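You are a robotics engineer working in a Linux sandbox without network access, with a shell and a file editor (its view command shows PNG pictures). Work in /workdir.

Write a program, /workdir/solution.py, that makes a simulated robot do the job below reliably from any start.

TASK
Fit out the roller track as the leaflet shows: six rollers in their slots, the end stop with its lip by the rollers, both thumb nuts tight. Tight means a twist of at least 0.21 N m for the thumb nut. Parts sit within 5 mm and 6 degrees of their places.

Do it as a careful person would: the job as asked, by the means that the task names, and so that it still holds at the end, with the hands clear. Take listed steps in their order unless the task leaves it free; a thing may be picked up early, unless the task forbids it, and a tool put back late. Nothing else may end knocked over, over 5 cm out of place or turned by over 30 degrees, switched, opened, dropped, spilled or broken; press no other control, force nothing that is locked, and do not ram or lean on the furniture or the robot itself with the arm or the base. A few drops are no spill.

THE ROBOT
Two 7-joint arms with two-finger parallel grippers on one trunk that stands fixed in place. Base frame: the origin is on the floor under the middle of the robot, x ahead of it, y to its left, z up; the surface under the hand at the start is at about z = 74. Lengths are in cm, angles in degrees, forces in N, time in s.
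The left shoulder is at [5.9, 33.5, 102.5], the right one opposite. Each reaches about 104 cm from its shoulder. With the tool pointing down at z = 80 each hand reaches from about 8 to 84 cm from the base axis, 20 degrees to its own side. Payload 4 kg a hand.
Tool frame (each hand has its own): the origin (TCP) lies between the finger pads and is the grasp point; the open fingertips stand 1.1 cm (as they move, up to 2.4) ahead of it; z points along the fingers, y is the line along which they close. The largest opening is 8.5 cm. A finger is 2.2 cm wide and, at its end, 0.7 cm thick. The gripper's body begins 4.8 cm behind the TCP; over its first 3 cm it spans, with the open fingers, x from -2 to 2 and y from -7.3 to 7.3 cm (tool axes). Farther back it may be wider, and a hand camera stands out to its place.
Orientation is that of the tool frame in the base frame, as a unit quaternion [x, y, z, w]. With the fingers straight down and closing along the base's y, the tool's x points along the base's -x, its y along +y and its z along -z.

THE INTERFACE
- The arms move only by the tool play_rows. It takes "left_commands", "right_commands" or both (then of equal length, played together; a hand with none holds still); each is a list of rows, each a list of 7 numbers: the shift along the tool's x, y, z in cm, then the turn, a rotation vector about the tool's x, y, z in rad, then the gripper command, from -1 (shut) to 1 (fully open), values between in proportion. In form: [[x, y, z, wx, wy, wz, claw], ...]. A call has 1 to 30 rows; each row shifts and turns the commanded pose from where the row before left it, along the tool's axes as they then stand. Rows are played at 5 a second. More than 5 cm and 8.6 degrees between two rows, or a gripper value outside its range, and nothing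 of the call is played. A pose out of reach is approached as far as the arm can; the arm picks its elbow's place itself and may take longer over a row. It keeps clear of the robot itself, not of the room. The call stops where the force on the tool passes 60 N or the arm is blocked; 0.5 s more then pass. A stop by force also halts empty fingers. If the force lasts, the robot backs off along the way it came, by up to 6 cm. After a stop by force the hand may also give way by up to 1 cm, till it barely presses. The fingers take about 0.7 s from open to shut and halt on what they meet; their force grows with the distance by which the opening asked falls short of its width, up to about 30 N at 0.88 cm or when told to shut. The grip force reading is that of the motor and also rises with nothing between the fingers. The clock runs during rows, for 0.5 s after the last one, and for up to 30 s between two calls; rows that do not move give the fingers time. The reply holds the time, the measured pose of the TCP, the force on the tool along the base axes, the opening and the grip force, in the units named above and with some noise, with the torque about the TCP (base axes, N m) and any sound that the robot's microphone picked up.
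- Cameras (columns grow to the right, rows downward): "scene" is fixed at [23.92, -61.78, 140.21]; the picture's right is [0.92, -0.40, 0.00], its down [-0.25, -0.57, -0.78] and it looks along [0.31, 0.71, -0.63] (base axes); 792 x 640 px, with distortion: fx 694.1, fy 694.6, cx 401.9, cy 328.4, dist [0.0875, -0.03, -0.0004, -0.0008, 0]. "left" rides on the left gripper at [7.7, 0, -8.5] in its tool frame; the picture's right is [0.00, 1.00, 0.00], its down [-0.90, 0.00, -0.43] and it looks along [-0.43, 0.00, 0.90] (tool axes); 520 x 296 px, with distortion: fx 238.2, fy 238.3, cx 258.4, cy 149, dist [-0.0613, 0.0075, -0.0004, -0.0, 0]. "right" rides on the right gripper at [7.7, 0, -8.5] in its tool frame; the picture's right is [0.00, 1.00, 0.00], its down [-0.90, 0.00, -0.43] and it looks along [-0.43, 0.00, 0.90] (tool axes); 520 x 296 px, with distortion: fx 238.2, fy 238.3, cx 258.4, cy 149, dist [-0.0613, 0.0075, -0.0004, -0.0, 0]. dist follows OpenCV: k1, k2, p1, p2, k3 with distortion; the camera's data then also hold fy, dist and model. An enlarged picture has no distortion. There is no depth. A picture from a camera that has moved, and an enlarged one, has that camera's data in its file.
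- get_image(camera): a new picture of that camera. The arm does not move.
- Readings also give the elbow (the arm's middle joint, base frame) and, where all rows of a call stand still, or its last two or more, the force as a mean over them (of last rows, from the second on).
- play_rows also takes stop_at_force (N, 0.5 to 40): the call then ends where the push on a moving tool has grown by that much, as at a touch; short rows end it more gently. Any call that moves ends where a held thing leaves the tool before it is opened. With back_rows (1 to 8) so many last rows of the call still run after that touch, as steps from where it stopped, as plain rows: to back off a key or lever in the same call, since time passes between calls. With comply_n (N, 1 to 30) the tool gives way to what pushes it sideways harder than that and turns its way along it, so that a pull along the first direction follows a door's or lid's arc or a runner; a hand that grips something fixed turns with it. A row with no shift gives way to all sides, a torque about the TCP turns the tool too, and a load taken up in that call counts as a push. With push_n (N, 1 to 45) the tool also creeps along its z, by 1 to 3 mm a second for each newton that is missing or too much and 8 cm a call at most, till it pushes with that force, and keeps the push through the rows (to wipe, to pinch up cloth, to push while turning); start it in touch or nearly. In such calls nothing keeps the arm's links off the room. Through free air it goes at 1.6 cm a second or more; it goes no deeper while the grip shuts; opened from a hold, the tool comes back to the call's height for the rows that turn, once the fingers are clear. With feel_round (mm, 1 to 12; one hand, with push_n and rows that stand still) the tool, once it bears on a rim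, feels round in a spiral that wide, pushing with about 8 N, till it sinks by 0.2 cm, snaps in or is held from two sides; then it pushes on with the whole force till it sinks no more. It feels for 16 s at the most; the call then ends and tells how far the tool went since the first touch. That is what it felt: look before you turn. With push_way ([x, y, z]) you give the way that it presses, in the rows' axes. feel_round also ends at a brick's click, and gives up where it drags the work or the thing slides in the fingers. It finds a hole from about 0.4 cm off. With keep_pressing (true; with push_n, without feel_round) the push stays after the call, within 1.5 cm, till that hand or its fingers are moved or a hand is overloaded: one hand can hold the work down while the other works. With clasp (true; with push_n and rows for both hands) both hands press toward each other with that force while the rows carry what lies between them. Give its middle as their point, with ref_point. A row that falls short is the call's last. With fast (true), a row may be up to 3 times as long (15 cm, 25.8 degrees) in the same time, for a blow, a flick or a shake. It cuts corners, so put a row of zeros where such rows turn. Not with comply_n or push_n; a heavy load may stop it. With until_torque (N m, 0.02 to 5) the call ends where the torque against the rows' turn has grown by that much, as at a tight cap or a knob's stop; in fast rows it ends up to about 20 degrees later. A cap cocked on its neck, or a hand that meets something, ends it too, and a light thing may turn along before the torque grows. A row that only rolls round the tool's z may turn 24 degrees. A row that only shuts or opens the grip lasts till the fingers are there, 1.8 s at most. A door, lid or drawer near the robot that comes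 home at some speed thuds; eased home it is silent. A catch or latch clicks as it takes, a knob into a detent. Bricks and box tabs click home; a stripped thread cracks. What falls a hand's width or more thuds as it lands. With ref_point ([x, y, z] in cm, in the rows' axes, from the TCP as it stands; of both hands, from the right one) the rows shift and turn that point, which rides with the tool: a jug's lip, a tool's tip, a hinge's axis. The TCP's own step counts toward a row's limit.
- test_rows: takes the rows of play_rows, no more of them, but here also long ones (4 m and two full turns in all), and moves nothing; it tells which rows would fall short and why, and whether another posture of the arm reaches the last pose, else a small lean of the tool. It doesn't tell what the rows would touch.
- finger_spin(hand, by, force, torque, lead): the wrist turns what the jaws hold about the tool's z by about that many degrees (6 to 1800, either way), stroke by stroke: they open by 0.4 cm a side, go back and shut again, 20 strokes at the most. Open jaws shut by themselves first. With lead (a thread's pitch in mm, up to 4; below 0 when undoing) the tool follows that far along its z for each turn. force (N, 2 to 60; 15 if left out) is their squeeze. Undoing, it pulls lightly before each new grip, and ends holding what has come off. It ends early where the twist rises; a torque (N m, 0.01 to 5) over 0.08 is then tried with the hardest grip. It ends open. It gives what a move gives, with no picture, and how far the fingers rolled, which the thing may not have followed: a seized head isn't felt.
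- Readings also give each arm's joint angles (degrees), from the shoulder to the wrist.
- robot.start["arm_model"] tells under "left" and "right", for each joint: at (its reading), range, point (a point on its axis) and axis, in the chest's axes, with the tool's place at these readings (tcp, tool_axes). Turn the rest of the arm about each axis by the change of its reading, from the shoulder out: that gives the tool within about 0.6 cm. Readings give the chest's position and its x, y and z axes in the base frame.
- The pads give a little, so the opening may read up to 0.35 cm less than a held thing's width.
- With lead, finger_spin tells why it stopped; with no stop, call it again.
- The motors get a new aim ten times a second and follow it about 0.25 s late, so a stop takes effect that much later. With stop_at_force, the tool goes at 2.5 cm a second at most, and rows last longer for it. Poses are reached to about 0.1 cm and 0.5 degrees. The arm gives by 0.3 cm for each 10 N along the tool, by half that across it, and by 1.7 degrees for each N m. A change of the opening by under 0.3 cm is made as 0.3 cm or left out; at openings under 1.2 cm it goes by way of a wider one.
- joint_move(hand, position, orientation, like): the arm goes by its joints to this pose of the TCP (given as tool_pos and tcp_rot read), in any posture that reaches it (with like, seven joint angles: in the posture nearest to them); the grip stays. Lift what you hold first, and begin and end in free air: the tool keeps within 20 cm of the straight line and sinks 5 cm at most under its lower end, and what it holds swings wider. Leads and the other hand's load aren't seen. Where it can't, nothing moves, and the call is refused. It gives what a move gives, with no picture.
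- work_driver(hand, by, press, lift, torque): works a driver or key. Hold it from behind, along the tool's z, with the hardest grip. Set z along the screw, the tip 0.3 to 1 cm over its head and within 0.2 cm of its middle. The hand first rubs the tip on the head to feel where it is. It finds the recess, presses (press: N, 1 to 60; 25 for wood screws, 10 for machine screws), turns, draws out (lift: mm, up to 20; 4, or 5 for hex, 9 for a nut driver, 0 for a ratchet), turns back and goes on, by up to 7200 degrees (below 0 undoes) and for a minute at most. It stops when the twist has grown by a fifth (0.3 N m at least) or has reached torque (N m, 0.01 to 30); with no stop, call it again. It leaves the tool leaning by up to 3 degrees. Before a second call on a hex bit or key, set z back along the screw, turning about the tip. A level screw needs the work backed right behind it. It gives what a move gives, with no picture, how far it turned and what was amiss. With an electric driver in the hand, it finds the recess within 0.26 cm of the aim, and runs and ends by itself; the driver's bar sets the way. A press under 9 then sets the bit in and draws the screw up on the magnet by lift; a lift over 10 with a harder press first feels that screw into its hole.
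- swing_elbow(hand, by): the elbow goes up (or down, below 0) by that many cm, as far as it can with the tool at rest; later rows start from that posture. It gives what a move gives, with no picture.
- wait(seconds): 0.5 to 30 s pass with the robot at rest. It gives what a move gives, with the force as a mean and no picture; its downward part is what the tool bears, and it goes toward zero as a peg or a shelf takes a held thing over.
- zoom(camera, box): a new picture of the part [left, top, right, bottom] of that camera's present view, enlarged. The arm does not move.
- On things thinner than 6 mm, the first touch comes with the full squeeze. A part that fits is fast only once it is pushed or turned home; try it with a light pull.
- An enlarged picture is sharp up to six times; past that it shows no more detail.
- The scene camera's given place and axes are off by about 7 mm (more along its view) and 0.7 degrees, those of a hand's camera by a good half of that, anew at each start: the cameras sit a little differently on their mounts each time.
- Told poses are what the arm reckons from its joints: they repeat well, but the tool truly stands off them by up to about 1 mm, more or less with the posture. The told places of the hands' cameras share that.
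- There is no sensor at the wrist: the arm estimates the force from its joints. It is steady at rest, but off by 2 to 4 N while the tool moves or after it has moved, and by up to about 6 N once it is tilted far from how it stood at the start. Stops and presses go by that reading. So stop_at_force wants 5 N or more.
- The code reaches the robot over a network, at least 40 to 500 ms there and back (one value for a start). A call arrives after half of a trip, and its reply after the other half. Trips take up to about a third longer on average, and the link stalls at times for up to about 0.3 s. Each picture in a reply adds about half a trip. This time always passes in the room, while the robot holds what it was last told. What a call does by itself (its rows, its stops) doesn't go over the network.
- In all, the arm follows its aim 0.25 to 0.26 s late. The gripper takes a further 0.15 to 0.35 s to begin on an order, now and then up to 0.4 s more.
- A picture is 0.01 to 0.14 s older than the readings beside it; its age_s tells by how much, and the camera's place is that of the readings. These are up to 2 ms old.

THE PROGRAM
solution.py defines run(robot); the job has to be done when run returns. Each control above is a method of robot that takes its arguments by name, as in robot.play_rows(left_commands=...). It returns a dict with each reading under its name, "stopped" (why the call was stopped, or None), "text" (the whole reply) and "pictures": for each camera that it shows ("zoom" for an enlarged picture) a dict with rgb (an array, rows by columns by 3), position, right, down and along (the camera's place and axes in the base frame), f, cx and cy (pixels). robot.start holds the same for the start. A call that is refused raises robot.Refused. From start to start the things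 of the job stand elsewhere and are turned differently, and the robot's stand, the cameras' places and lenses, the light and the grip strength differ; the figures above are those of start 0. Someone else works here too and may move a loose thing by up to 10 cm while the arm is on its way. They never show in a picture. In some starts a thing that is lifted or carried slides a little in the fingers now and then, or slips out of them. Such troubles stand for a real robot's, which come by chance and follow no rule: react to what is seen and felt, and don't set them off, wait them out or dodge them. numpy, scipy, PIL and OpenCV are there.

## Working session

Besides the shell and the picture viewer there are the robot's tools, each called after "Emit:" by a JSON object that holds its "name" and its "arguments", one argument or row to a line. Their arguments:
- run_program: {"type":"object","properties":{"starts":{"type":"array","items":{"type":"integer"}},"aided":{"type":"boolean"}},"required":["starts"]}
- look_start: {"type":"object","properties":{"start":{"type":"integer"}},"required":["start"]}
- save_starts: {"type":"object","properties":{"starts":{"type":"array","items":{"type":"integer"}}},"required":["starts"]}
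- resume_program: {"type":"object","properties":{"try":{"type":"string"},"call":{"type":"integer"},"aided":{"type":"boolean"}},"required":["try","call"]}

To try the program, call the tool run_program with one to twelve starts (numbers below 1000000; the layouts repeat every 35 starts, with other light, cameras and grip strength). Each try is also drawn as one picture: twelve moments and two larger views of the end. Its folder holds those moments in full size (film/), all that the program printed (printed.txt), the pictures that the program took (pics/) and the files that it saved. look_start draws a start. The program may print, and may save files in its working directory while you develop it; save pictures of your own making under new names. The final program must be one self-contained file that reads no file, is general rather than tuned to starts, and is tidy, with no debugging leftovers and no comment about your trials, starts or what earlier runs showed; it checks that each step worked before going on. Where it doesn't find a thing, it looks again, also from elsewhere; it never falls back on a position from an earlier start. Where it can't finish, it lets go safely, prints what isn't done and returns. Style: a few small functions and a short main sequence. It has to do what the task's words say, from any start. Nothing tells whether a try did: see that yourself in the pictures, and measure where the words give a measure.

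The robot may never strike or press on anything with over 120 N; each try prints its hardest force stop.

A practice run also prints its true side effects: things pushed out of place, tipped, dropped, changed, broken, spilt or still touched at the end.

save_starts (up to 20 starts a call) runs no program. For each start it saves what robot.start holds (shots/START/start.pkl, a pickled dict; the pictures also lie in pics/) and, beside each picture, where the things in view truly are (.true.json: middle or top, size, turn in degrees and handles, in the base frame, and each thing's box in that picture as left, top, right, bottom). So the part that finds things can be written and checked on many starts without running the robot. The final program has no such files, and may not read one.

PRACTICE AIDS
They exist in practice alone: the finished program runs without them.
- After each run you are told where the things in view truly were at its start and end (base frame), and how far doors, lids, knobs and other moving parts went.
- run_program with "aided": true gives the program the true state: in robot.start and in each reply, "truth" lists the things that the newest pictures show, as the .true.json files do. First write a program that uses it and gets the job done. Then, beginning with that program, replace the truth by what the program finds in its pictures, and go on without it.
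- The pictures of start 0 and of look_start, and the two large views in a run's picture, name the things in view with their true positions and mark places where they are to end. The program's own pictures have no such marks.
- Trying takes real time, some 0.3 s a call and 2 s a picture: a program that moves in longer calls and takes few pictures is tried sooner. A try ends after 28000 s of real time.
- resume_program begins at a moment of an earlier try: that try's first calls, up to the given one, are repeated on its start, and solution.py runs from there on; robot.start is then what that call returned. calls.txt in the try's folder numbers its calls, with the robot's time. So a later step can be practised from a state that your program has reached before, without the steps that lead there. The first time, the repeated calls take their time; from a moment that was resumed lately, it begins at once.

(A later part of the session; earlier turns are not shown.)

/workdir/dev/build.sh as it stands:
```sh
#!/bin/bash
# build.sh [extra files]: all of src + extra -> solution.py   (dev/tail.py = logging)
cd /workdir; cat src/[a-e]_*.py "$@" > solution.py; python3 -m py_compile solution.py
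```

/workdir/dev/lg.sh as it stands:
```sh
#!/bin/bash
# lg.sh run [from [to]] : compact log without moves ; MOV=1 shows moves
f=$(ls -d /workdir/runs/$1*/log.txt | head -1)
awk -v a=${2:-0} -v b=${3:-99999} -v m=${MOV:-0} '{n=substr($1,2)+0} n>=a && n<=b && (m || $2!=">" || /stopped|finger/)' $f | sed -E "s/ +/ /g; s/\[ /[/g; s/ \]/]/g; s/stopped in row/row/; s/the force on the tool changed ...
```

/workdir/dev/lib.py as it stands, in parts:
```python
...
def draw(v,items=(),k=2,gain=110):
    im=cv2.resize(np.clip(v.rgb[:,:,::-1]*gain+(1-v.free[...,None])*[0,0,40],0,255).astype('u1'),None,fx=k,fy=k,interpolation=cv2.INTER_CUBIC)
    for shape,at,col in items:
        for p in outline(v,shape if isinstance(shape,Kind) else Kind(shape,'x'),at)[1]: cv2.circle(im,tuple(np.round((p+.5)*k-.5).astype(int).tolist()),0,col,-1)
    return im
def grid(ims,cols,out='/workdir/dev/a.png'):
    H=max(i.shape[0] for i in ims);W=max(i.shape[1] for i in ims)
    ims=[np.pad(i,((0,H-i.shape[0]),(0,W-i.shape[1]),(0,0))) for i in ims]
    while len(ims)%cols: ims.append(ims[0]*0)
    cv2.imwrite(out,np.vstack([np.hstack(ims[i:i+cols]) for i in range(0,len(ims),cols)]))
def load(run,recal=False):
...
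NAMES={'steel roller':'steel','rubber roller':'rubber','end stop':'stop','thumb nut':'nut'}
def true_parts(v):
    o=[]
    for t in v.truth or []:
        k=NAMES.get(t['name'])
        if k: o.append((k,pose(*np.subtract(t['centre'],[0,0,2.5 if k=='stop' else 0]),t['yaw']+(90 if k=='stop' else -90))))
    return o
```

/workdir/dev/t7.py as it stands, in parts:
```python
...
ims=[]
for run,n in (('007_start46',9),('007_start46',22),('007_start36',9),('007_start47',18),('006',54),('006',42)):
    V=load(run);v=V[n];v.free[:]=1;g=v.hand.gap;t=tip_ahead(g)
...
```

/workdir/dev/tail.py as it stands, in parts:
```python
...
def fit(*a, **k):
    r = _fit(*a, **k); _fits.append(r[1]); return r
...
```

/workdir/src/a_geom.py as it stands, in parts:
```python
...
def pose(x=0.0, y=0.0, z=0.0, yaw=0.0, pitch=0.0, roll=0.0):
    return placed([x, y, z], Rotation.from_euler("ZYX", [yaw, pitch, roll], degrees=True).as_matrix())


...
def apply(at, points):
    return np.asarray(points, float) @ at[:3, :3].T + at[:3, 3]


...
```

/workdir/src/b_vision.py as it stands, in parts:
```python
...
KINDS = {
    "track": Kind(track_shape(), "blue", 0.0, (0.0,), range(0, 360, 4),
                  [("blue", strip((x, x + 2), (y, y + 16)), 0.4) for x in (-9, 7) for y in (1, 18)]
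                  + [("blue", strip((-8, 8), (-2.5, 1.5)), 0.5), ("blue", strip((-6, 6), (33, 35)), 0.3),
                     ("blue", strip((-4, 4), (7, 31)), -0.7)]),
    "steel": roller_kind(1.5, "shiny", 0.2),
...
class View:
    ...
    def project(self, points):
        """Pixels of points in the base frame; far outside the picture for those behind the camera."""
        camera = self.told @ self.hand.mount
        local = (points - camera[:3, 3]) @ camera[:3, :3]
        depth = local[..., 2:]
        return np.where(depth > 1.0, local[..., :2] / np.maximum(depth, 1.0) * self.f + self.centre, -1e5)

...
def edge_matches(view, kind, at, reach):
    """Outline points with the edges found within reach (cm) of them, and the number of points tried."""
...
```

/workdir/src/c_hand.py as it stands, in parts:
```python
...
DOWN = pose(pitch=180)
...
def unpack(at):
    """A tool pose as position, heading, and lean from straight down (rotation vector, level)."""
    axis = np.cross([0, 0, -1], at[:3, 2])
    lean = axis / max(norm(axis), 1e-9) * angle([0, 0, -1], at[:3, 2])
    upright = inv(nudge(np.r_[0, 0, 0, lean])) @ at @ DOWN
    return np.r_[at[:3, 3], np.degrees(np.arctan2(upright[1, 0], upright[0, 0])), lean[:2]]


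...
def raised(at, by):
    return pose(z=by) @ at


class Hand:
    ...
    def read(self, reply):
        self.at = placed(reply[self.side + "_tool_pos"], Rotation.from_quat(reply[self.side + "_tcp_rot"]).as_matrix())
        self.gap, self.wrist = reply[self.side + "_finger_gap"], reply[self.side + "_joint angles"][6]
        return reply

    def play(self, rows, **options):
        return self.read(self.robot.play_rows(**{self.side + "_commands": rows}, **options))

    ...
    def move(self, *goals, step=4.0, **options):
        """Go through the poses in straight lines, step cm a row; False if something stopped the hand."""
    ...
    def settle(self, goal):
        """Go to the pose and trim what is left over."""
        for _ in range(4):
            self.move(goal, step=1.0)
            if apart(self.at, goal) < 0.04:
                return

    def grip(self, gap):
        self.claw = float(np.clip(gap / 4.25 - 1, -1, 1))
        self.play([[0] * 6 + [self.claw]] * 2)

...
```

View /workdir/dev/a.png

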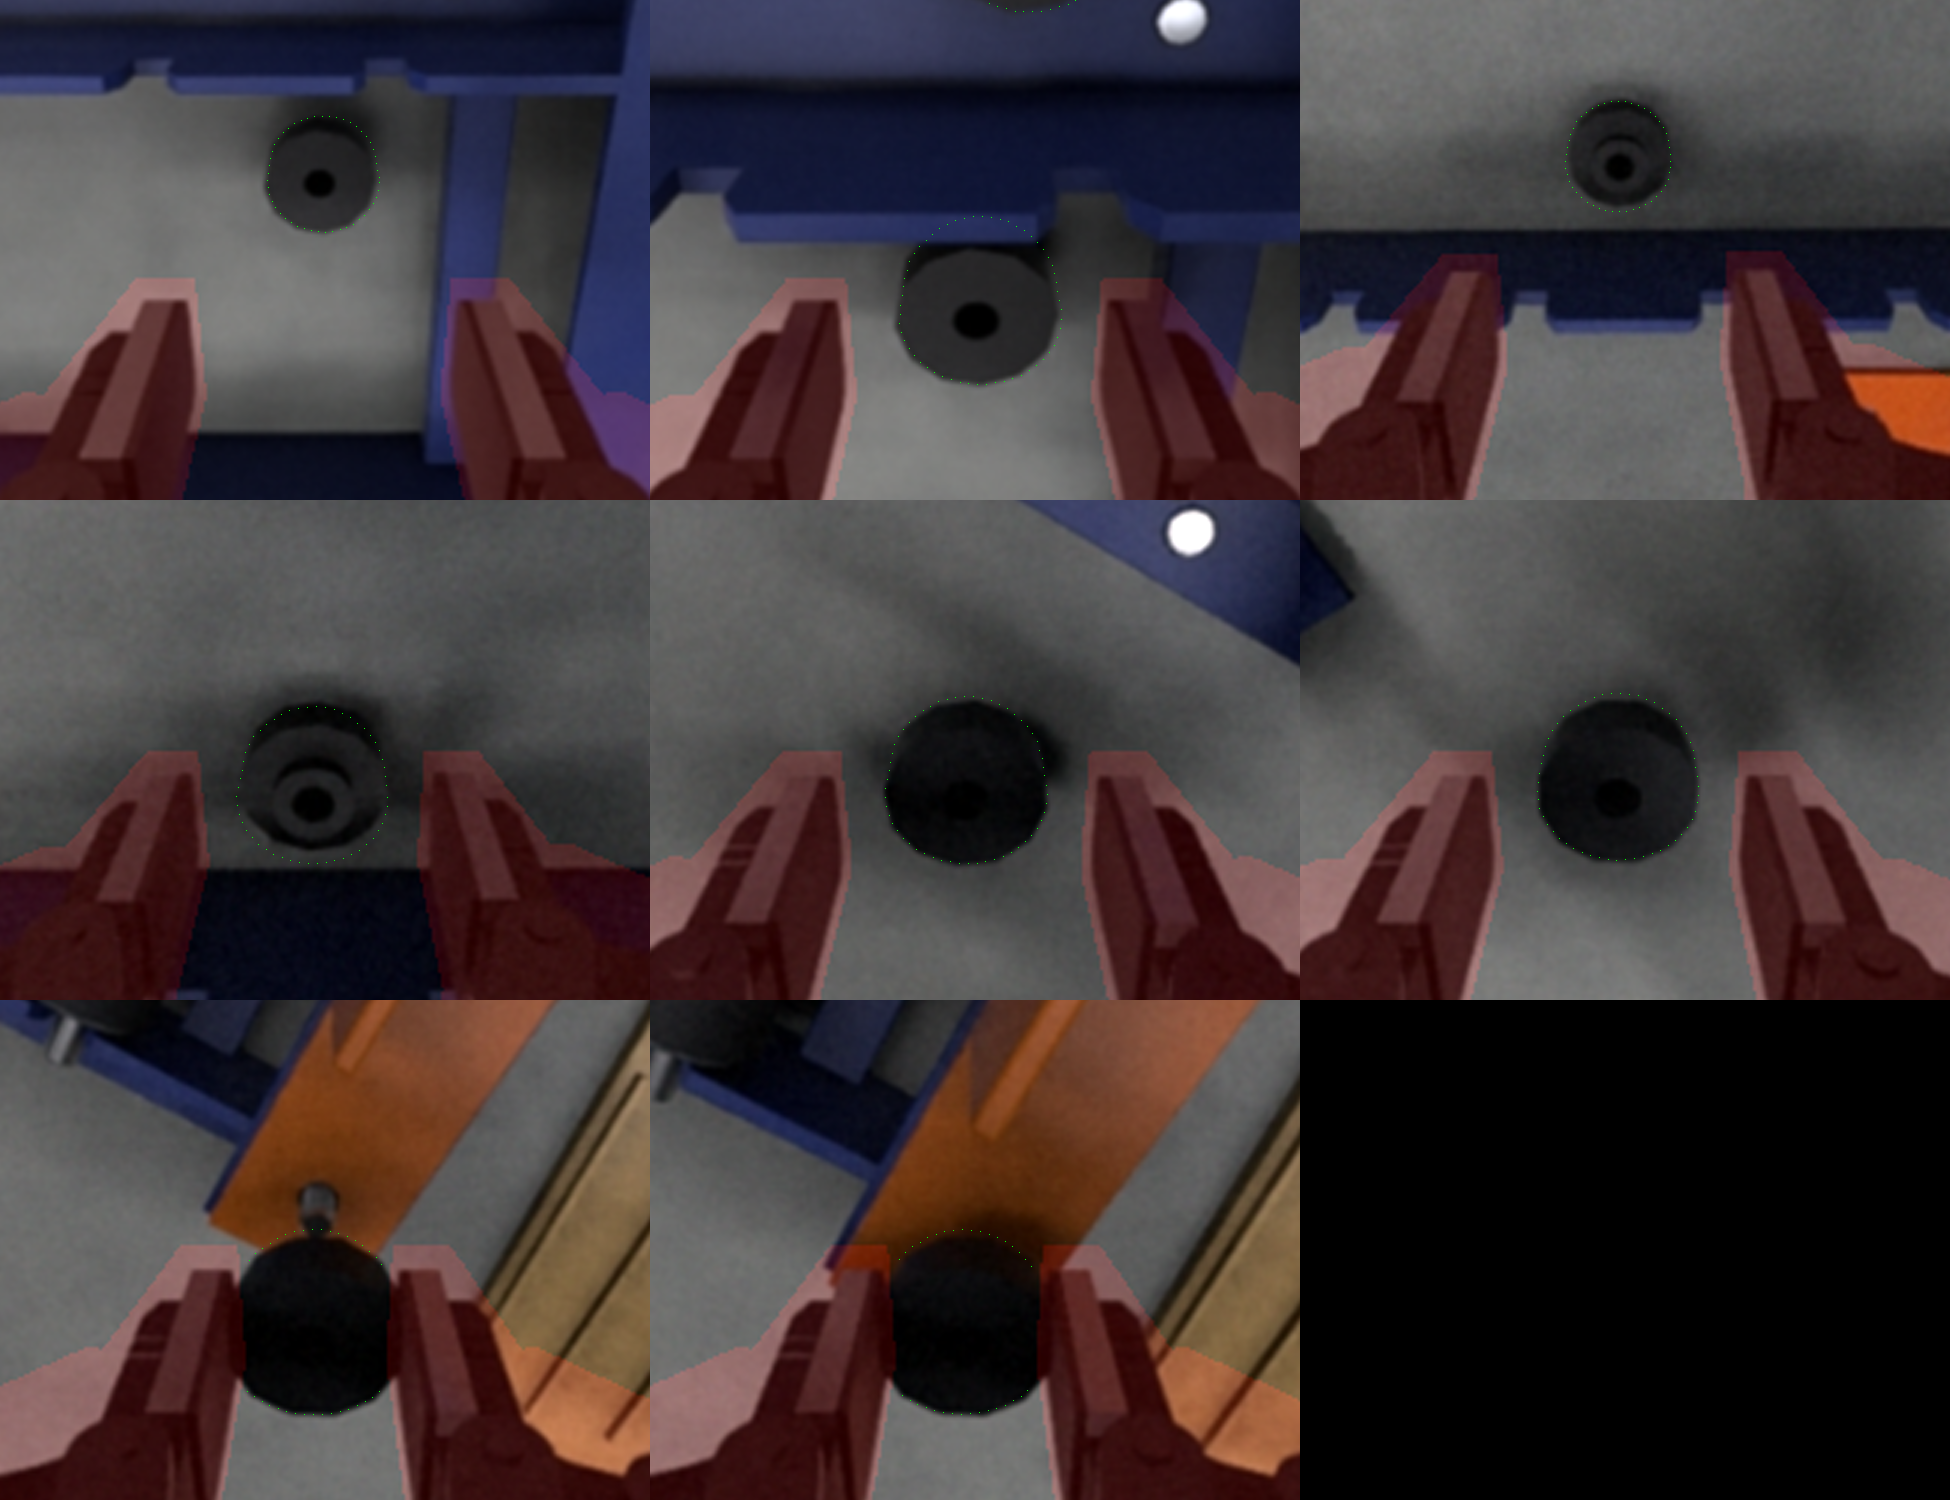

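```bash
cd /workdir
cat > dev/e3.py <<'E'

def run(robot):
    np.set_printoptions(precision=2, suppress=True, linewidth=200)
    h = Hand(robot, 'right')
    goal = pose(60, -8, 90, -150) @ DOWN
    h.move(pose(45,-15,100)@DOWN, goal)
    cmd = unpack(h.at).copy(); 
    def step(d, n=1, still=1, **o):
        v = h.at[:3,:3].T @ np.array(d[:3], float) / n
        w = h.at[:3,:3].T @ np.radians([0,0,d[3]]) / n
        h.play([[*v.tolist(), *w.tolist(), 1.0]]*n + [[0]*6+[1.0]]*still, **o)
        cmd[:4] += d
        print(d, n, still, o or '', 'err', unpack(h.at) - cmd)
    step([0,0,0,0]); step([0,0,0,0],1,5)
    for d in ([.05,0,0,0],)*3+([-.05,0,0,0],)*4+([0,.05,0,0],)*3+([0,-.05,0,0],)*4+([0,0,0,.25],)*3+([0,0,0,-.25],)*4: step(d)
    for k in range(2):
        step([0,0,-1,0],3); step([0,0,0,0],1,4); step([0,0,-1,0],3); step([0,0,-.3,0]); step([0,0,-.3,0]); step([0,0,-.3,0],stop_at_force=6); step([0,0,-1.1,0],4,stop_at_force=6); step([0,0,0,0],1,4); step([0,0,2,0],2); step([0,0,2,0],2)
    r = h.play([[0]*6+[1.0]]); print(r['text']); print(list(r))
E
dev/build.sh dev/e3.py
```

```text
(no output)
```

Emit:
{"name": "run_program", "arguments": {
  "starts": [70]
}}

```text
start 70: the program ran to its end; ended at 66 s after 45 calls; force stops 0; side effects: none; picture: runs/009_start70/film.png
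truly, at the start (base frame, cm): steel roller middle [55.2, -23.2, 76.3], turned 94.0 degrees; steel roller middle [60.2, 45.5, 76.3], turned 69.0 degrees; steel roller middle [55.6, -29.4, 76.3], turned 94.0 degrees; rubber roller middle [58.0, 39.7, 76.3], turned 69.0 degrees; steel roller middle [55.8, 33.9, 76.3], turned 69.0 degrees; rubber roller middle [54.8, -17.0, 76.3], turned 94.0 degrees; end stop middle [75.1, 16.8, 76.5], turned 13.0 degrees; thumb nut middle [58.0, 11.9, 74.8], turned -157.0 degrees; thumb nut middle [72.0, -16.2, 74.8], turned -47.0 degrees; roller board middle [55.2, -23.2, 74.6], turned -86.0 degrees; tape hub middle [55.3, -40.6, 76.4], turned 90.0 degrees; roller board middle [58.0, 39.7, 74.6], turned -111.0 degrees
truly, at the end (base frame, cm): steel roller middle [55.2, -23.2, 76.3], turned 94.0 degrees; steel roller middle [60.2, 45.5, 76.3], turned 69.0 degrees; steel roller middle [55.6, -29.4, 76.3], turned 94.0 degrees; rubber roller middle [58.0, 39.7, 76.3], turned 69.0 degrees; steel roller middle [55.8, 33.9, 76.3], turned 69.0 degrees; rubber roller middle [54.8, -17.0, 76.3], turned 94.0 degrees; end stop middle [75.1, 16.8, 76.5], turned 13.0 degrees; thumb nut middle [58.0, 11.9, 74.8], turned -157.0 degrees; thumb nut middle [72.0, -16.2, 74.8], turned -47.0 degrees; roller board middle [55.2, -23.2, 74.6], turned -86.0 degrees; tape hub middle [55.3, -40.6, 76.4], turned 90.0 degrees; roller track leaflet middle [91.5, 12.4, 87.3], turned -90.0 degrees; tape hub middle [64.7, -46.0, 76.4], turned 90.0 degrees; hub board middle [60.0, -46.0, 74.6], turned -90.0 degrees; roller board middle [58.0, 39.7, 74.6], turned -111.0 degrees
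1 0.03]
[0, 0, -1, 0] 3 1  err [ 0.04  0.   -0.04  0.25  0.11  0.03]
[0, 0, 0, 0] 1 4  err [ 0.05  0.01 -0.01  0.25  0.11  0.03]
[0, 0, -1, 0] 3 1  err [0.04 0.02 0.01 0.25 0.11 0.03]
[0, 0, -0.3, 0] 1 1  err [0.03 0.02 0.01 0.25 0.11 0.03]
[0, 0, -0.3, 0] 1 1  err [0.04 0.02 0.04 0.25 0.11 0.03]
[0, 0, -0.3, 0] 1 1 {'stop_at_force': 6} err [ 0.01  0.01 -0.03  0.36  0.11  0.03]
[0, 0, -1.1, 0] 4 1 {'stop_at_force': 6} err [ 0.04  0.05 -0.01  0.36  0.11  0.03]
[0, 0, 0, 0] 1 4  err [0.05 0.05 0.02 0.25 0.11 0.03]
[0, 0, 2, 0] 2 1  err [0.05 0.04 0.01 0.25 0.11 0.03]
[0, 0, 2, 0] 2 1  err [0.04 0.02 0.05 0.25 0.11 0.03]
[0, 0, -1, 0] 3 1  err [0.04 0.02 0.02 0.25 0.11 0.03]
[0, 0, 0, 0] 1 4  err [0.04 0.03 0.04 0.25 0.11 0.03]
[0, 0, -1, 0] 3 1  err [0.03 0.05 0.03 0.36 0.11 0.03]
[0, 0, -0.3, 0] 1 1  err [ 0.05  0.04 -0.    0.25  0.11  0.03]
[0, 0, -0.3, 0] 1 1  err [0.02 0.   0.02 0.25 0.11 0.03]
[0, 0, -0.3, 0] 1 1 {'stop_at_force': 6} err [0.02 0.01 0.05 0.25 0.11 0.03]
[0, 0, -1.1, 0] 4 1 {'stop_at_force': 6} err [0.08 0.05 0.03 0.36 0.11 0.03]
[0, 0, 0, 0] 1 4  err [0.08 0.05 0.05 0.25 0.11 0.03]
[0, 0, 2, 0] 2 1  err [0.05 0.01 0.08 0.25 0.11 0.03]
[0, 0, 2, 0] 2 1  err [0.05 0.03 0.09 0.25 0.11 0.03]
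clock: 66.1
left_tool_pos: [41.78, 19.21, 107.77]
left_tcp_rot: [0.0, 1.0, 0.0, 0.0]
left_force: [-1.1, 0.4, 0.3]
left_mean force: [-1.05, 0.39, 0.4]
left_ft_torque: [-0.13, -0.2, 0.09]
left_finger_gap: 8.53
left_finger_force: 0.2
left_joint angles: [-5.5, 12.6, -33.2, 88.6, 6.9, 80.9, 151.7]
left_elbow: [14.7, 34.49, 143.62]
right_tool_pos: [59.96, -8.07, 90.0]
right_tcp_rot: [0.966, 0.258, 0.001, 0.0]
right_force: [-0.1, 0.8, 0.0]
right_mean force: [-0.09, 0.61, 0.0]
right_ft_torque: [-0.16, 0.03, -0.06]
right_finger_gap: 8.53
right_finger_force: 0.1
right_joint angles: [22.1, 45.7, -5.4, 65.1, 4.2, 69.4, 2.6]
right_elbow: [33.99, -22.2, 131.89]
right joints allow a turn about the tool's z of: [210.0, -200.0]
chest position: [-0.01, -0.0, 102.48]
chest axes: [[1.0, 0.0, 0.0], [0.0, 1.0, 0.0], [0.0, 0.0, 1.0]]
['stopped', 'text', 'clock', 'left_tool_pos', 'left_tcp_rot', 'left_force', 'left_mean force', 'left_ft_torque', 'left_finger_gap', 'left_finger_force', 'left_joint angles', 'left_elbow', 'right_tool_pos', 'right_tcp_rot', 'right_force', 'right_mean force', 'right_ft_torque', 'right_finger_gap', 'right_finger_force', 'right_joint angles', 'right_elbow', "right joints allow a turn about the tool's z of", 'chest position', 'chest axes', 'pictures']
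```

```bash
cd /workdir && head -26 runs/009_start70/printed.txt; python3 - <<'E'
import json,glob,collections
c=collections.Counter()
for s in range(35):
    T={}
    for cam in ['scene','left','right']:
        for t in json.load(open(f'/workdir/shots/{s}/pics/000_{cam}.true.json'))['things']: T[(t['name'],tuple(t['centre']))]=t
    for t in T.values(): c[(t['name'],tuple(t['size']))]+=1
for k,v in c.items(): print(k,v)
E
```

```text
[0, 0, 0, 0] 1 1  err [0. 0. 0. 0. 0. 0.]
[0, 0, 0, 0] 1 5  err [0. 0. 0. 0. 0. 0.]
[0.05, 0, 0, 0] 1 1  err [ 0.05 -0.06  0.    0.    0.    0.  ]
[0.05, 0, 0, 0] 1 1  err [ 0.   -0.06  0.    0.    0.    0.  ]
[0.05, 0, 0, 0] 1 1  err [-0.05 -0.06  0.    0.    0.    0.  ]
[-0.05, 0, 0, 0] 1 1  err [ 0.   -0.06  0.    0.    0.    0.  ]
[-0.05, 0, 0, 0] 1 1  err [ 0.05 -0.06  0.    0.    0.    0.  ]
[-0.05, 0, 0, 0] 1 1  err [ 0.01 -0.01  0.    0.11  0.   -0.  ]
[-0.05, 0, 0, 0] 1 1  err [ 0.06 -0.01 -0.01  0.    0.    0.  ]
[0, 0.05, 0, 0] 1 1  err [ 0.06 -0.06  0.    0.11  0.   -0.  ]
[0, 0.05, 0, 0] 1 1  err [ 0.07 -0.01 -0.01  0.11  0.   -0.  ]
[0, 0.05, 0, 0] 1 1  err [ 0.07 -0.07  0.    0.    0.    0.  ]
[0, -0.05, 0, 0] 1 1  err [ 0.07 -0.02  0.    0.11  0.   -0.  ]
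[0, -0.05, 0, 0] 1 1  err [0.07 0.03 0.   0.   0.   0.  ]
[0, -0.05, 0, 0] 1 1  err [0.05 0.01 0.   0.   0.   0.  ]
[0, -0.05, 0, 0] 1 1  err [ 0.05  0.06 -0.01  0.    0.    0.  ]
[0, 0, 0, 0.25] 1 1  err [ 0.05  0.06  0.   -0.25  0.    0.  ]
[0, 0, 0, 0.25] 1 1  err [ 0.06  0.06  0.   -0.03  0.   -0.  ]
[0, 0, 0, 0.25] 1 1  err [ 0.05  0.06  0.   -0.28  0.   -0.  ]
[0, 0, 0, -0.25] 1 1  err [ 0.05  0.06  0.   -0.03  0.   -0.  ]
[0, 0, 0, -0.25] 1 1  err [ 0.05  0.06  0.    0.22  0.   -0.  ]
[0, 0, 0, -0.25] 1 1  err [0.06 0.06 0.   0.   0.11 0.03]
[0, 0, 0, -0.25] 1 1  err [0.06 0.06 0.   0.25 0.11 0.03]
[0, 0, -1, 0] 3 1  err [ 0.04  0.   -0.04  0.25  0.11  0.03]
[0, 0, 0, 0] 1 4  err [ 0.05  0.01 -0.01  0.25  0.11  0.03]
[0, 0, -1, 0] 3 1  err [0.04 0.02 0.01 0.25 0.11 0.03]
('steel roller', (3.0, 3.0, 16.0)) 140
('rubber roller', (3.1, 3.1, 16.0)) 70
('end stop', (4.0, 19.0, 5.0)) 35
('thumb nut', (3.0, 3.0, 1.6)) 70
('roller board', (16.4, 17.0, 1.3)) 63
('tape hub', (7.5, 7.5, 4.2)) 62
('hub board', (19.0, 18.0, 1.2)) 17
('roller track leaflet', (42.0, 19.3, 26.5)) 3
('address label', (6.0, 8.5, 0.0)) 9
('label feeder', (12.0, 11.8, 7.5)) 3
```

View /workdir/shots/0/pics/000_scene.png

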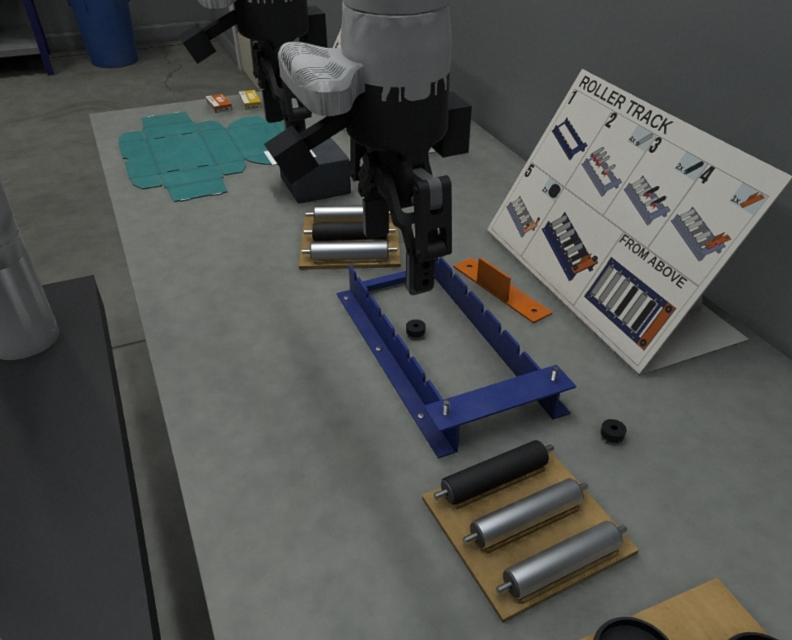

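```bash
cd /workdir
cat > dev/e3.py <<'E'

def run(robot):
    np.set_printoptions(precision=2, suppress=True, linewidth=200)
    h = Hand(robot, 'right'); h.claw = -1
    def show(w, r):
        print(w, r['clock'], unpack(h.at), h.gap, r['right_force'], {k: v for k, v in r.items() if not k.startswith(('left', 'right', 'chest', 'text', 'clock', 'truth', 'pictures')) and v})
    def nut():
        r = robot.get_image(camera='right')
        print('   ', [(t['centre'], t['tilt']) for t in r['truth'] if t['name'] == 'thumb nut' and t['centre'][0] < 60])
    home = h.at
    print(unpack(home))
    for dx, dy in [(0,0),(.15,.15),(-.35,.15),(-.1,.5),(-.4,-.1),(.2,-.2)]:
        if dx or dy:
            h.move(pose(dx,dy,0.5) @ home, step=.5); h.settle(pose(dx,dy,0.3) @ home)
            h.move(pose(dx,dy,-1) @ home, step=.3, stop_at_force=6)
        print('at', dx, dy, unpack(h.at)); nut()
        r = h.play([[0]*6+[-1]]*2, push_n=8, feel_round=5); show('feel', r); nut()
        h.move(raised(h.at, 1.2), step=.5)
E
dev/build.sh dev/e3.py; sed -n 438,443p runs/008_start70/calls.txt | cut -c1-150
```

```text
438 1159.5 s play_rows
439 1160.7 s play_rows
440 1162.1 s play_rows
441 1164.0 s play_rows
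442 1164.4 s get_image
443 1166.3 s play_rows
```

Emit:
{"name": "resume_program", "arguments": {
  "try": "008_start70",
  "call": 441,
  "aided": true
}}

```text
start 70: the program ran to its end; ended at 1246 s after 49 calls; force stops 0; side effects: track nut is still touched; picture: runs/010_start70/film.png
truly, at the start (base frame, cm): steel roller middle [55.2, -23.2, 76.3], turned 94.0 degrees; steel roller middle [60.2, 45.5, 76.3], turned 69.0 degrees; steel roller middle [55.6, -29.4, 76.3], turned 94.0 degrees; rubber roller middle [58.0, 39.7, 76.3], turned 69.0 degrees; steel roller middle [55.8, 33.9, 76.3], turned 69.0 degrees; rubber roller middle [54.8, -17.0, 76.3], turned 94.0 degrees; end stop middle [75.1, 16.8, 76.5], turned 13.0 degrees; thumb nut middle [58.0, 11.9, 74.8], turned -157.0 degrees; thumb nut middle [72.0, -16.2, 74.8], turned -47.0 degrees; roller board middle [55.2, -23.2, 74.6], turned -86.0 degrees; tape hub middle [55.3, -40.6, 76.4], turned 90.0 degrees; roller board middle [58.0, 39.7, 74.6], turned -111.0 degrees
truly, at the end (base frame, cm): steel roller middle [60.0, 13.0, 78.0], turned 90.0 degrees; steel roller middle [60.0, 18.0, 78.0], turned 90.0 degrees; steel roller middle [59.9, 3.0, 78.0], turned 90.0 degrees; rubber roller middle [60.2, 8.0, 78.0], turned 90.0 degrees; steel roller middle [60.1, 23.0, 78.0], turned 90.0 degrees; rubber roller middle [59.9, -2.0, 78.0], turned 90.0 degrees; end stop middle [59.9, -8.8, 81.5], turned -90.0 degrees; thumb nut middle [67.6, -8.8, 80.2], turned 90.0 degrees; thumb nut middle [52.4, -8.8, 82.2], turned -76.0 degrees; roller board middle [53.5, -24.2, 74.6], turned -82.0 degrees; address label middle [54.5, 62.5, 81.5], turned -90.0 degrees; roller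 board middle [58.0, 39.7, 74.6], turned -111.0 degrees; tape hub middle [55.3, -40.6, 76.4], turned 90.0 degrees; label feeder middle [58.6, 62.5, 77.7], turned -90.0 degrees; teal mailer right inner wall middle [37.3, 69.2, 74.1], turned to 0.0 degrees (shut 90.0, open 0.0); hub board middle [60.0, -46.0, 74.6], turned -90.0 degrees
truly, parts that move: teal mailer right inner wall turns from 90 (shut) to 0 (open) degrees: 0 at the start, 0 to 0 on the way, 0 at the end; teal mailer right wall top turns from 90 (shut) to 0 (open) degrees: 0 at the start, 0 to 0 on the way, 0 at the end; teal mailer right outer wall turns from 90 (shut) to 0 (open) degrees: -0 at the start, -0 to -0 on the way, -0 at the end
nd bears again, or is held from two sides; the commanded pose is now the measured one', 'the right tool went since the first touch': [-0.28, 0.06, -0.64], 'stopped in row 2 (right hand)': 'it sank and bears again, or is held from two sides; the commanded pose is now the measured one'}
    [([52.4, -8.8, 80.9], 0)]
at -0.35 0.15 [  52.17   -8.78   83.72 -150.34   -0.76    0.63]
    [([52.2, -8.8, 81.6], 0)]
feel 1192.3 [  52.33   -8.77   83.04 -150.34   -0.56    0.33] 2.92 [0.5, -0.6, 0.2] {'stopped': 'stopped in row 2 (right hand): it sank and bears again, or is held from two sides; the commanded pose is now the measured one', 'the right tool went since the first touch': [0.13, -0.02, -0.62], 'stopped in row 2 (right hand)': 'it sank and bears again, or is held from two sides; the commanded pose is now the measured one'}
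    [([52.4, -8.8, 80.9], 0)]
at -0.1 0.5 [  52.43   -8.39   83.69 -149.73   -0.42    0.24]
    [([52.5, -8.4, 81.6], 0)]
feel 1209.3 [  52.28   -8.81   83.07 -150.09   -0.02   -0.36] 2.92 [-0.1, -1.2, 0.9] {'stopped': 'stopped in row 2 (right hand): it sank and bears again, or is held from two sides; the commanded pose is now the measured one', 'the right tool went since the first touch': [-0.15, -0.4, -0.64], 'stopped in row 2 (right hand)': 'it sank and bears again, or is held from two sides; the commanded pose is now the measured one'}
    [([52.4, -8.8, 80.9], 0)]
at -0.4 -0.1 [  52.03   -9.08   83.71 -150.09   -0.56    0.32]
    [([52.1, -9.1, 81.6], 1)]
feel 1225.8 [  52.3    -8.82   83.06 -150.09   -0.14    0.08] 2.92 [-0.3, 1.2, 0.5] {'stopped': 'stopped in row 2 (right hand): it sank and bears again, or is held from two sides; the commanded pose is now the measured one', 'the right tool went since the first touch': [0.26, 0.28, -0.65], 'stopped in row 2 (right hand)': 'it sank and bears again, or is held from two sides; the commanded pose is now the measured one'}
    [([52.4, -8.8, 80.9], 0)]
at 0.2 -0.2 [  52.61   -9.19   83.72 -150.09   -0.28    0.16]
    [([52.7, -9.2, 81.6], 0)]
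feel 1243.9 [  52.32   -8.79   83.08 -150.09   -0.45    0.35] 2.92 [-0.7, -1.6, 1.3] {'stopped': 'stopped in row 2 (right hand): it sank and bears again, or is held from two sides; the commanded pose is now the measured one', 'the right tool went since the first touch': [-0.31, 0.38, -0.64], 'stopped in row 2 (right hand)': 'it sank and bears again, or is held from two sides; the commanded pose is now the measured one'}
    [([52.4, -8.8, 80.9], 0)]
```

```bash
cd /workdir
MOV=1 dev/lg.sh 008_start70 383 398 | grep play | cut -c1-130
cat > dev/e3.py <<'E'

def run(robot):
    np.set_printoptions(precision=2, suppress=True, linewidth=200)
    h = Hand(robot, 'left'); h.claw = -1
    def show(w, r):
        print(w, r['clock'], unpack(h.at), r['left_force'], (r['stopped'] or '')[30:75], r.get('the left tool went since the first touch'), end=' ')
    def nut():
        r = robot.get_image(camera='left')
        print('   ', [(t['centre'], t['yaw'], t['tilt']) for t in r['truth'] if t['name'] == 'end stop'])
    home = h.at
    print(unpack(home)); nut()
    for dx, dy, yaw in [(0,0,0),(.2,0,0),(0,.25,0),(-.2,-.2,0),(0,0,1),(0.1,0.1,-1.5),(0,0,0)]:
        g = pose(dx,dy) @ home @ pose(yaw=yaw)
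        h.move(raised(g,.5), step=.5); h.settle(raised(g,-.1))
        h.move(raised(g,-1.2), step=.15, stop_at_force=5)
        print('at', dx, dy, yaw, unpack(h.at), end=' '); nut()
        r = h.play([[0]*6+[-1]]*2, push_n=6, feel_round=4); show('  feel', r); nut()
        h.move(raised(h.at, home[2,3] + .5 - h.at[2,3]), step=.5)
E
dev/build.sh dev/e3.py
```

```text
[384] > play_r l 2 t=889.5 [59.84 -7.1 86.14 -179.43 -.23 -.34] gap .41 F [-1.3, .1, -.5] Tz -.09 q7 -47.4 
[385] > play_r l 2 t=890.7 [59.94 -7.11 86.2 -179.43 -.23 -.23] gap .41 F [-1.1, 1.2, -.1] Tz -.08 q7 -47.3 
[386] > play_r l 2 t=891.9 [59.84 -7.09 86.19 -179.89 .12 -.92] gap .41 F [-.9, 2.2, -.6] Tz -.24 q7 -47.4 
[387] > play_r l 2 t=893.1 [59.92 -7.17 86.17 -179.43 -.23 -.23] gap .41 F [-1.5, 2.6, -.7] Tz -.14 q7 -47.3 
[388] > play_r l 10 {saf: 6} t=895.2 [60.05 -7.01 85.29 -179.43 -.34 -.46] gap .41 F [2.0, .7, -2.0] Tz -.11 q7 -47.5 {'stopped': 
[390] > play_r l 4 t=897.5 [60.02 -7.03 86.23 -179.54 -.11 -.8] gap .41 F [2.5, -.7, -1.5] Tz .0 q7 -47.4 
[391] > play_r l 3 t=898.9 [59.51 -7.19 86.41 180. . -4.59] gap .41 F [.6, -.7, -.8] Tz -.19 q7 -50.3 
[393] > play_r l 2 t=900.8 [59.8 -7.02 86.15 -179.89 -.22 -5.16] gap .41 F [.0, -.7, 1.2] Tz -.14 q7 -50.4 
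[394] > play_r l 2 t=902.0 [59.66 -7.13 86.18 -180. .46 -5.16] gap .41 F [-.6, -.8, .9] Tz -.01 q7 -50.7 
[395] > play_r l 2 t=903.2 [59.71 -7.06 86.23 -179.89 -.11 -5.16] gap .41 F [-.5, -.7, .1] Tz -.07 q7 -50.5 
[396] > play_r l 2 t=904.5 [59.69 -7.07 86.15 -179.89 -.11 -5.04] gap .41 F [-.3, -.8, -.1] Tz -.08 q7 -50.5 
[397] > play_r l 10 {saf: 6} t=907.3 [59.72 -7.04 84.04 180. .23 -4.93] gap .41 F [-2.8, 1.8, 4.2] Tz -.21 q7 -50.9 
```

Emit:
{"name": "resume_program", "arguments": {
  "try": "008_start70",
  "call": 387,
  "aided": true
}}

```text
start 70: the program ran to its end; ended at 1020 s after 63 calls; force stops 0; side effects: end stop is still touched; picture: runs/011_start70/film.png
truly, at the start (base frame, cm): steel roller middle [55.2, -23.2, 76.3], turned 94.0 degrees; steel roller middle [60.2, 45.5, 76.3], turned 69.0 degrees; steel roller middle [55.6, -29.4, 76.3], turned 94.0 degrees; rubber roller middle [58.0, 39.7, 76.3], turned 69.0 degrees; steel roller middle [55.8, 33.9, 76.3], turned 69.0 degrees; rubber roller middle [54.8, -17.0, 76.3], turned 94.0 degrees; end stop middle [75.1, 16.8, 76.5], turned 13.0 degrees; thumb nut middle [58.0, 11.9, 74.8], turned -157.0 degrees; thumb nut middle [72.0, -16.2, 74.8], turned -47.0 degrees; roller board middle [55.2, -23.2, 74.6], turned -86.0 degrees; tape hub middle [55.3, -40.6, 76.4], turned 90.0 degrees; roller board middle [58.0, 39.7, 74.6], turned -111.0 degrees
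truly, at the end (base frame, cm): steel roller middle [60.0, 13.0, 78.0], turned 90.0 degrees; steel roller middle [60.0, 18.0, 78.0], turned 90.0 degrees; steel roller middle [59.9, 3.0, 78.0], turned 90.0 degrees; rubber roller middle [60.2, 8.0, 78.0], turned 90.0 degrees; steel roller middle [60.1, 23.0, 78.0], turned 90.0 degrees; rubber roller middle [59.9, -2.0, 78.0], turned 90.0 degrees; end stop middle [60.4, -9.0, 84.5], turned -89.0 degrees; thumb nut middle [72.0, -16.2, 74.8], turned -47.0 degrees; roller board middle [53.5, -24.2, 74.6], turned -82.0 degrees; tape hub middle [55.3, -40.6, 76.4], turned 90.0 degrees; tape hub middle [55.3, -51.4, 76.4], turned 90.0 degrees; hub board middle [60.0, -46.0, 74.6], turned -90.0 degrees; tape hub middle [64.7, -46.0, 76.4], turned 90.0 degrees; roller track leaflet middle [91.5, 12.4, 87.3], turned -90.0 degrees; triple tape dispenser middle [61.5, -67.0, 78.6], turned -90.0 degrees
truly, parts that move: teal mailer right inner wall turns from 90 (shut) to 0 (open) degrees: 0 at the start, 0 to 0 on the way, 0 at the end; teal mailer right wall top turns from 90 (shut) to 0 (open) degrees: 0 at the start, 0 to 0 on the way, 0 at the end; teal mailer right outer wall turns from 90 (shut) to 0 (open) degrees: -0 at the start, -0 to -0 on the way, -0 at the end
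[  59.9    -7.16   86.17 -179.43   -0.23   -0.23]
    [([60.0, -8.9, 83.6], -89.0, 1)]
at 0 0 0 [  59.95   -7.13   85.62 -179.43   -0.34   -0.  ]     [([60.0, -8.9, 83.1], -89.0, 2)]
  feel 905.8 [ 59.95  -6.95  83.99 179.54  -0.24  -3.78] [-3.0, 0.7, 2.8] it sank and bears again, or is held from two  [-0.02, 0.18, -1.58]     [([60.1, -8.7, 81.5], -90.0, 0)]
at 0.2 0 0 [  60.12   -7.17   85.12 -179.08   -0.46   -0.23]     [([60.2, -9.0, 82.6], -89.0, 5)]
  feel 925.2 [ 59.89  -6.92  83.93 179.77  -0.24  -4.93] [-2.7, -0.4, 3.4] it sank and bears again, or is held from two  [-0.23, 0.25, -1.15]     [([60.1, -8.7, 81.5], -90.0, 0)]
at 0 0.25 0 [  59.85   -6.95   84.9  -179.43   -0.11   -0.34]     [([59.9, -8.7, 82.5], -89.0, 1)]
  feel 955.0 [  59.86   -6.78   83.83 -179.54   -1.15    0.45] [3.0, -8.3, 5.2]  [0.04, 0.19, -0.1]     [([59.9, -8.6, 81.6], -90.0, 2)]
at -0.2 -0.2 0 [  59.68   -7.35   85.62 -179.66   -0.34   -0.12]     [([59.8, -9.1, 83.3], -90.0, 0)]
  feel 973.0 [  59.85   -7.01   83.83 -179.66    0.12   -1.49] [-0.1, -0.1, 0.6] it sank and bears again, or is held from two  [0.17, 0.33, -1.8]     [([60.0, -8.8, 81.5], -90.0, 0)]
at 0 0 1 [ 59.96  -7.19  85.59 179.54  -0.35  -0.57]     [([60.0, -9.0, 83.3], -91.0, 0)]
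  feel 984.5 [ 59.73  -7.14  84.86 179.43  -0.35  -1.03] [0.2, -0.7, 0.7] it sank and bears again, or is held from two  [-0.16, 0.04, -0.72]     [([59.8, -8.9, 82.6], -91.0, 5)]
at 0.1 0.1 -1.5 [  59.93   -7.     85.53 -177.82   -0.11   -0.35]     [([60.1, -8.8, 83.3], -88.0, 0)]
  feel 998.5 [  60.17   -7.13   84.72 -178.05   -0.61    2.28] [1.7, -0.6, 2.3] it sank and bears again, or is held from two  [0.16, -0.03, -0.8]     [([60.2, -8.9, 82.5], -88.0, 6)]
at 0 0 0 [  60.02   -7.16   85.01 -179.54   -0.23   -0.  ]     [([60.1, -8.9, 82.8], -89.0, 4)]
  feel 1017.1 [  60.27   -7.22   84.67 -179.2    -0.12    0.69] [-1.7, -1.9, 1.7] it sank and bears again, or is held from two  [0.24, -0.08, -0.32]     [([60.3, -9.0, 82.5], -89.0, 6)]
```

```bash
cd /workdir
cat > dev/t21.py <<'E'
exec(open('/workdir/dev/lib.py').read())
# size bias of roller outlines at true poses
rows=[]
for run in ['008_start70','008_start45','007_start46','007_start48','007_start54','007_start66']:
  V=load(run)
  for n,v in V.items():
    for t in v.truth or []:
        k=NAMES.get(t['name'])
        if k not in('steel','rubber') or t['tilt']!=90: continue
        at=pose(*t['centre'],t['yaw']-90)
        a,sh=fit([v],KINDS[k],at,[.1,.1,.001,.001,.001,.5],reach=.3)
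        p,e,nr,N=edge_matches(v,KINDS[k],a,.25)
        if len(p)<40: continue
        r=((e-v.project(apply(a,p)))*nr).sum(1); d=norm(apply(a,p)-v.told[:3,3],axis=1)
        side=(abs(p[:,0])<6)
        s1=side&(nr@nr[side][0]>0) if side.any() else side; s2=side&~s1
        if s1.sum()<8 or s2.sum()<8: continue
        end=(abs(p[:,0])>6.25)&(abs(p[:,0])<6.55)&(norm(p[:,1:],axis=1)>.8)
        e1,e2=end&(p[:,0]>0),end&(p[:,0]<0)
        rows.append((k=='rubber',np.median(d),(np.median(r[s1])+np.median(r[s2]))/2,(np.median(r[e1])+np.median(r[e2]))/2 if min(e1.sum(),e2.sum())>3 else np.nan,t['centre'][2]>77.5,int(run[-2:])))
R=np.array(rows,float)
for k in(0,1):
  for lo,hi in((8,15),(15,21),(21,28),(28,36),(36,60)):
    m=(R[:,0]==k)&(R[:,1]>lo)&(R[:,1]<=hi)
    if m.sum(): print('rubber' if k else 'steel',lo,hi,m.sum(),'side px',np.median(R[m,2]).round(2),R[m,2].std().round(2),'cm',(np.median(R[m,2]*R[m,1])/238).round(3),'end px',np.nanmedian(R[m,3]).round(2),np.isfinite(R[m,3]).sum())
E
python3 dev/t21.py 2>&1 | grep -v Warn
cat > dev/t20.py <<'E'
exec(open('/workdir/dev/lib.py').read())
V=load('008_start45');W=load('008_start70')
print(sorted(W)[:60])
ims=[]
for vs,ns in((W,(31,33,37,39,356,358,364,370)),):
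  for n in ns:
    n=min(vs,key=lambda k:abs(k-n))
    v=vs[n]
    im=draw(v,[(KINDS[k],at,(0,255,0)) for k,at in true_parts(v) if k!='nut'],2)
    ims.append(im[:500,40:1000])
grid(ims,2)
E
python3 dev/t20.py
```

```text
steel 8 15 49 side px 0.32 0.17 cm 0.017 end px 0.15 8
steel 15 21 98 side px 0.22 0.15 cm 0.016 end px -0.05 20
steel 21 28 112 side px 0.13 0.15 cm 0.013 end px -0.07 81
steel 28 36 196 side px 0.02 0.21 cm 0.003 end px -0.06 174
steel 36 60 251 side px 0.02 0.35 cm 0.003 end px -0.16 170
rubber 8 15 38 side px -0.62 0.65 cm -0.035 end px 0.05 16
rubber 15 21 74 side px -0.83 0.46 cm -0.057 end px -0.58 5
rubber 21 28 74 side px -0.46 0.36 cm -0.048 end px -0.05 59
rubber 28 36 125 side px -0.35 0.31 cm -0.05 end px -0.56 100
rubber 36 60 144 side px -0.16 0.23 cm -0.027 end px -0.34 85
[3, 6, 8, 10, 12, 14, 18, 20, 22, 24, 26, 30, 32, 36, 38, 40, 42, 44, 48, 50, 52, 54, 56, 60, 62, 66, 68, 70, 72, 74, 78, 80, 82, 84, 86, 90, 92, 97, 99, 101, 103, 105, 109, 111, 113, 115, 117, 121, 123, 127, 129, 133, 136, 139, 141, 145, 147, 153, 156, 159]
```

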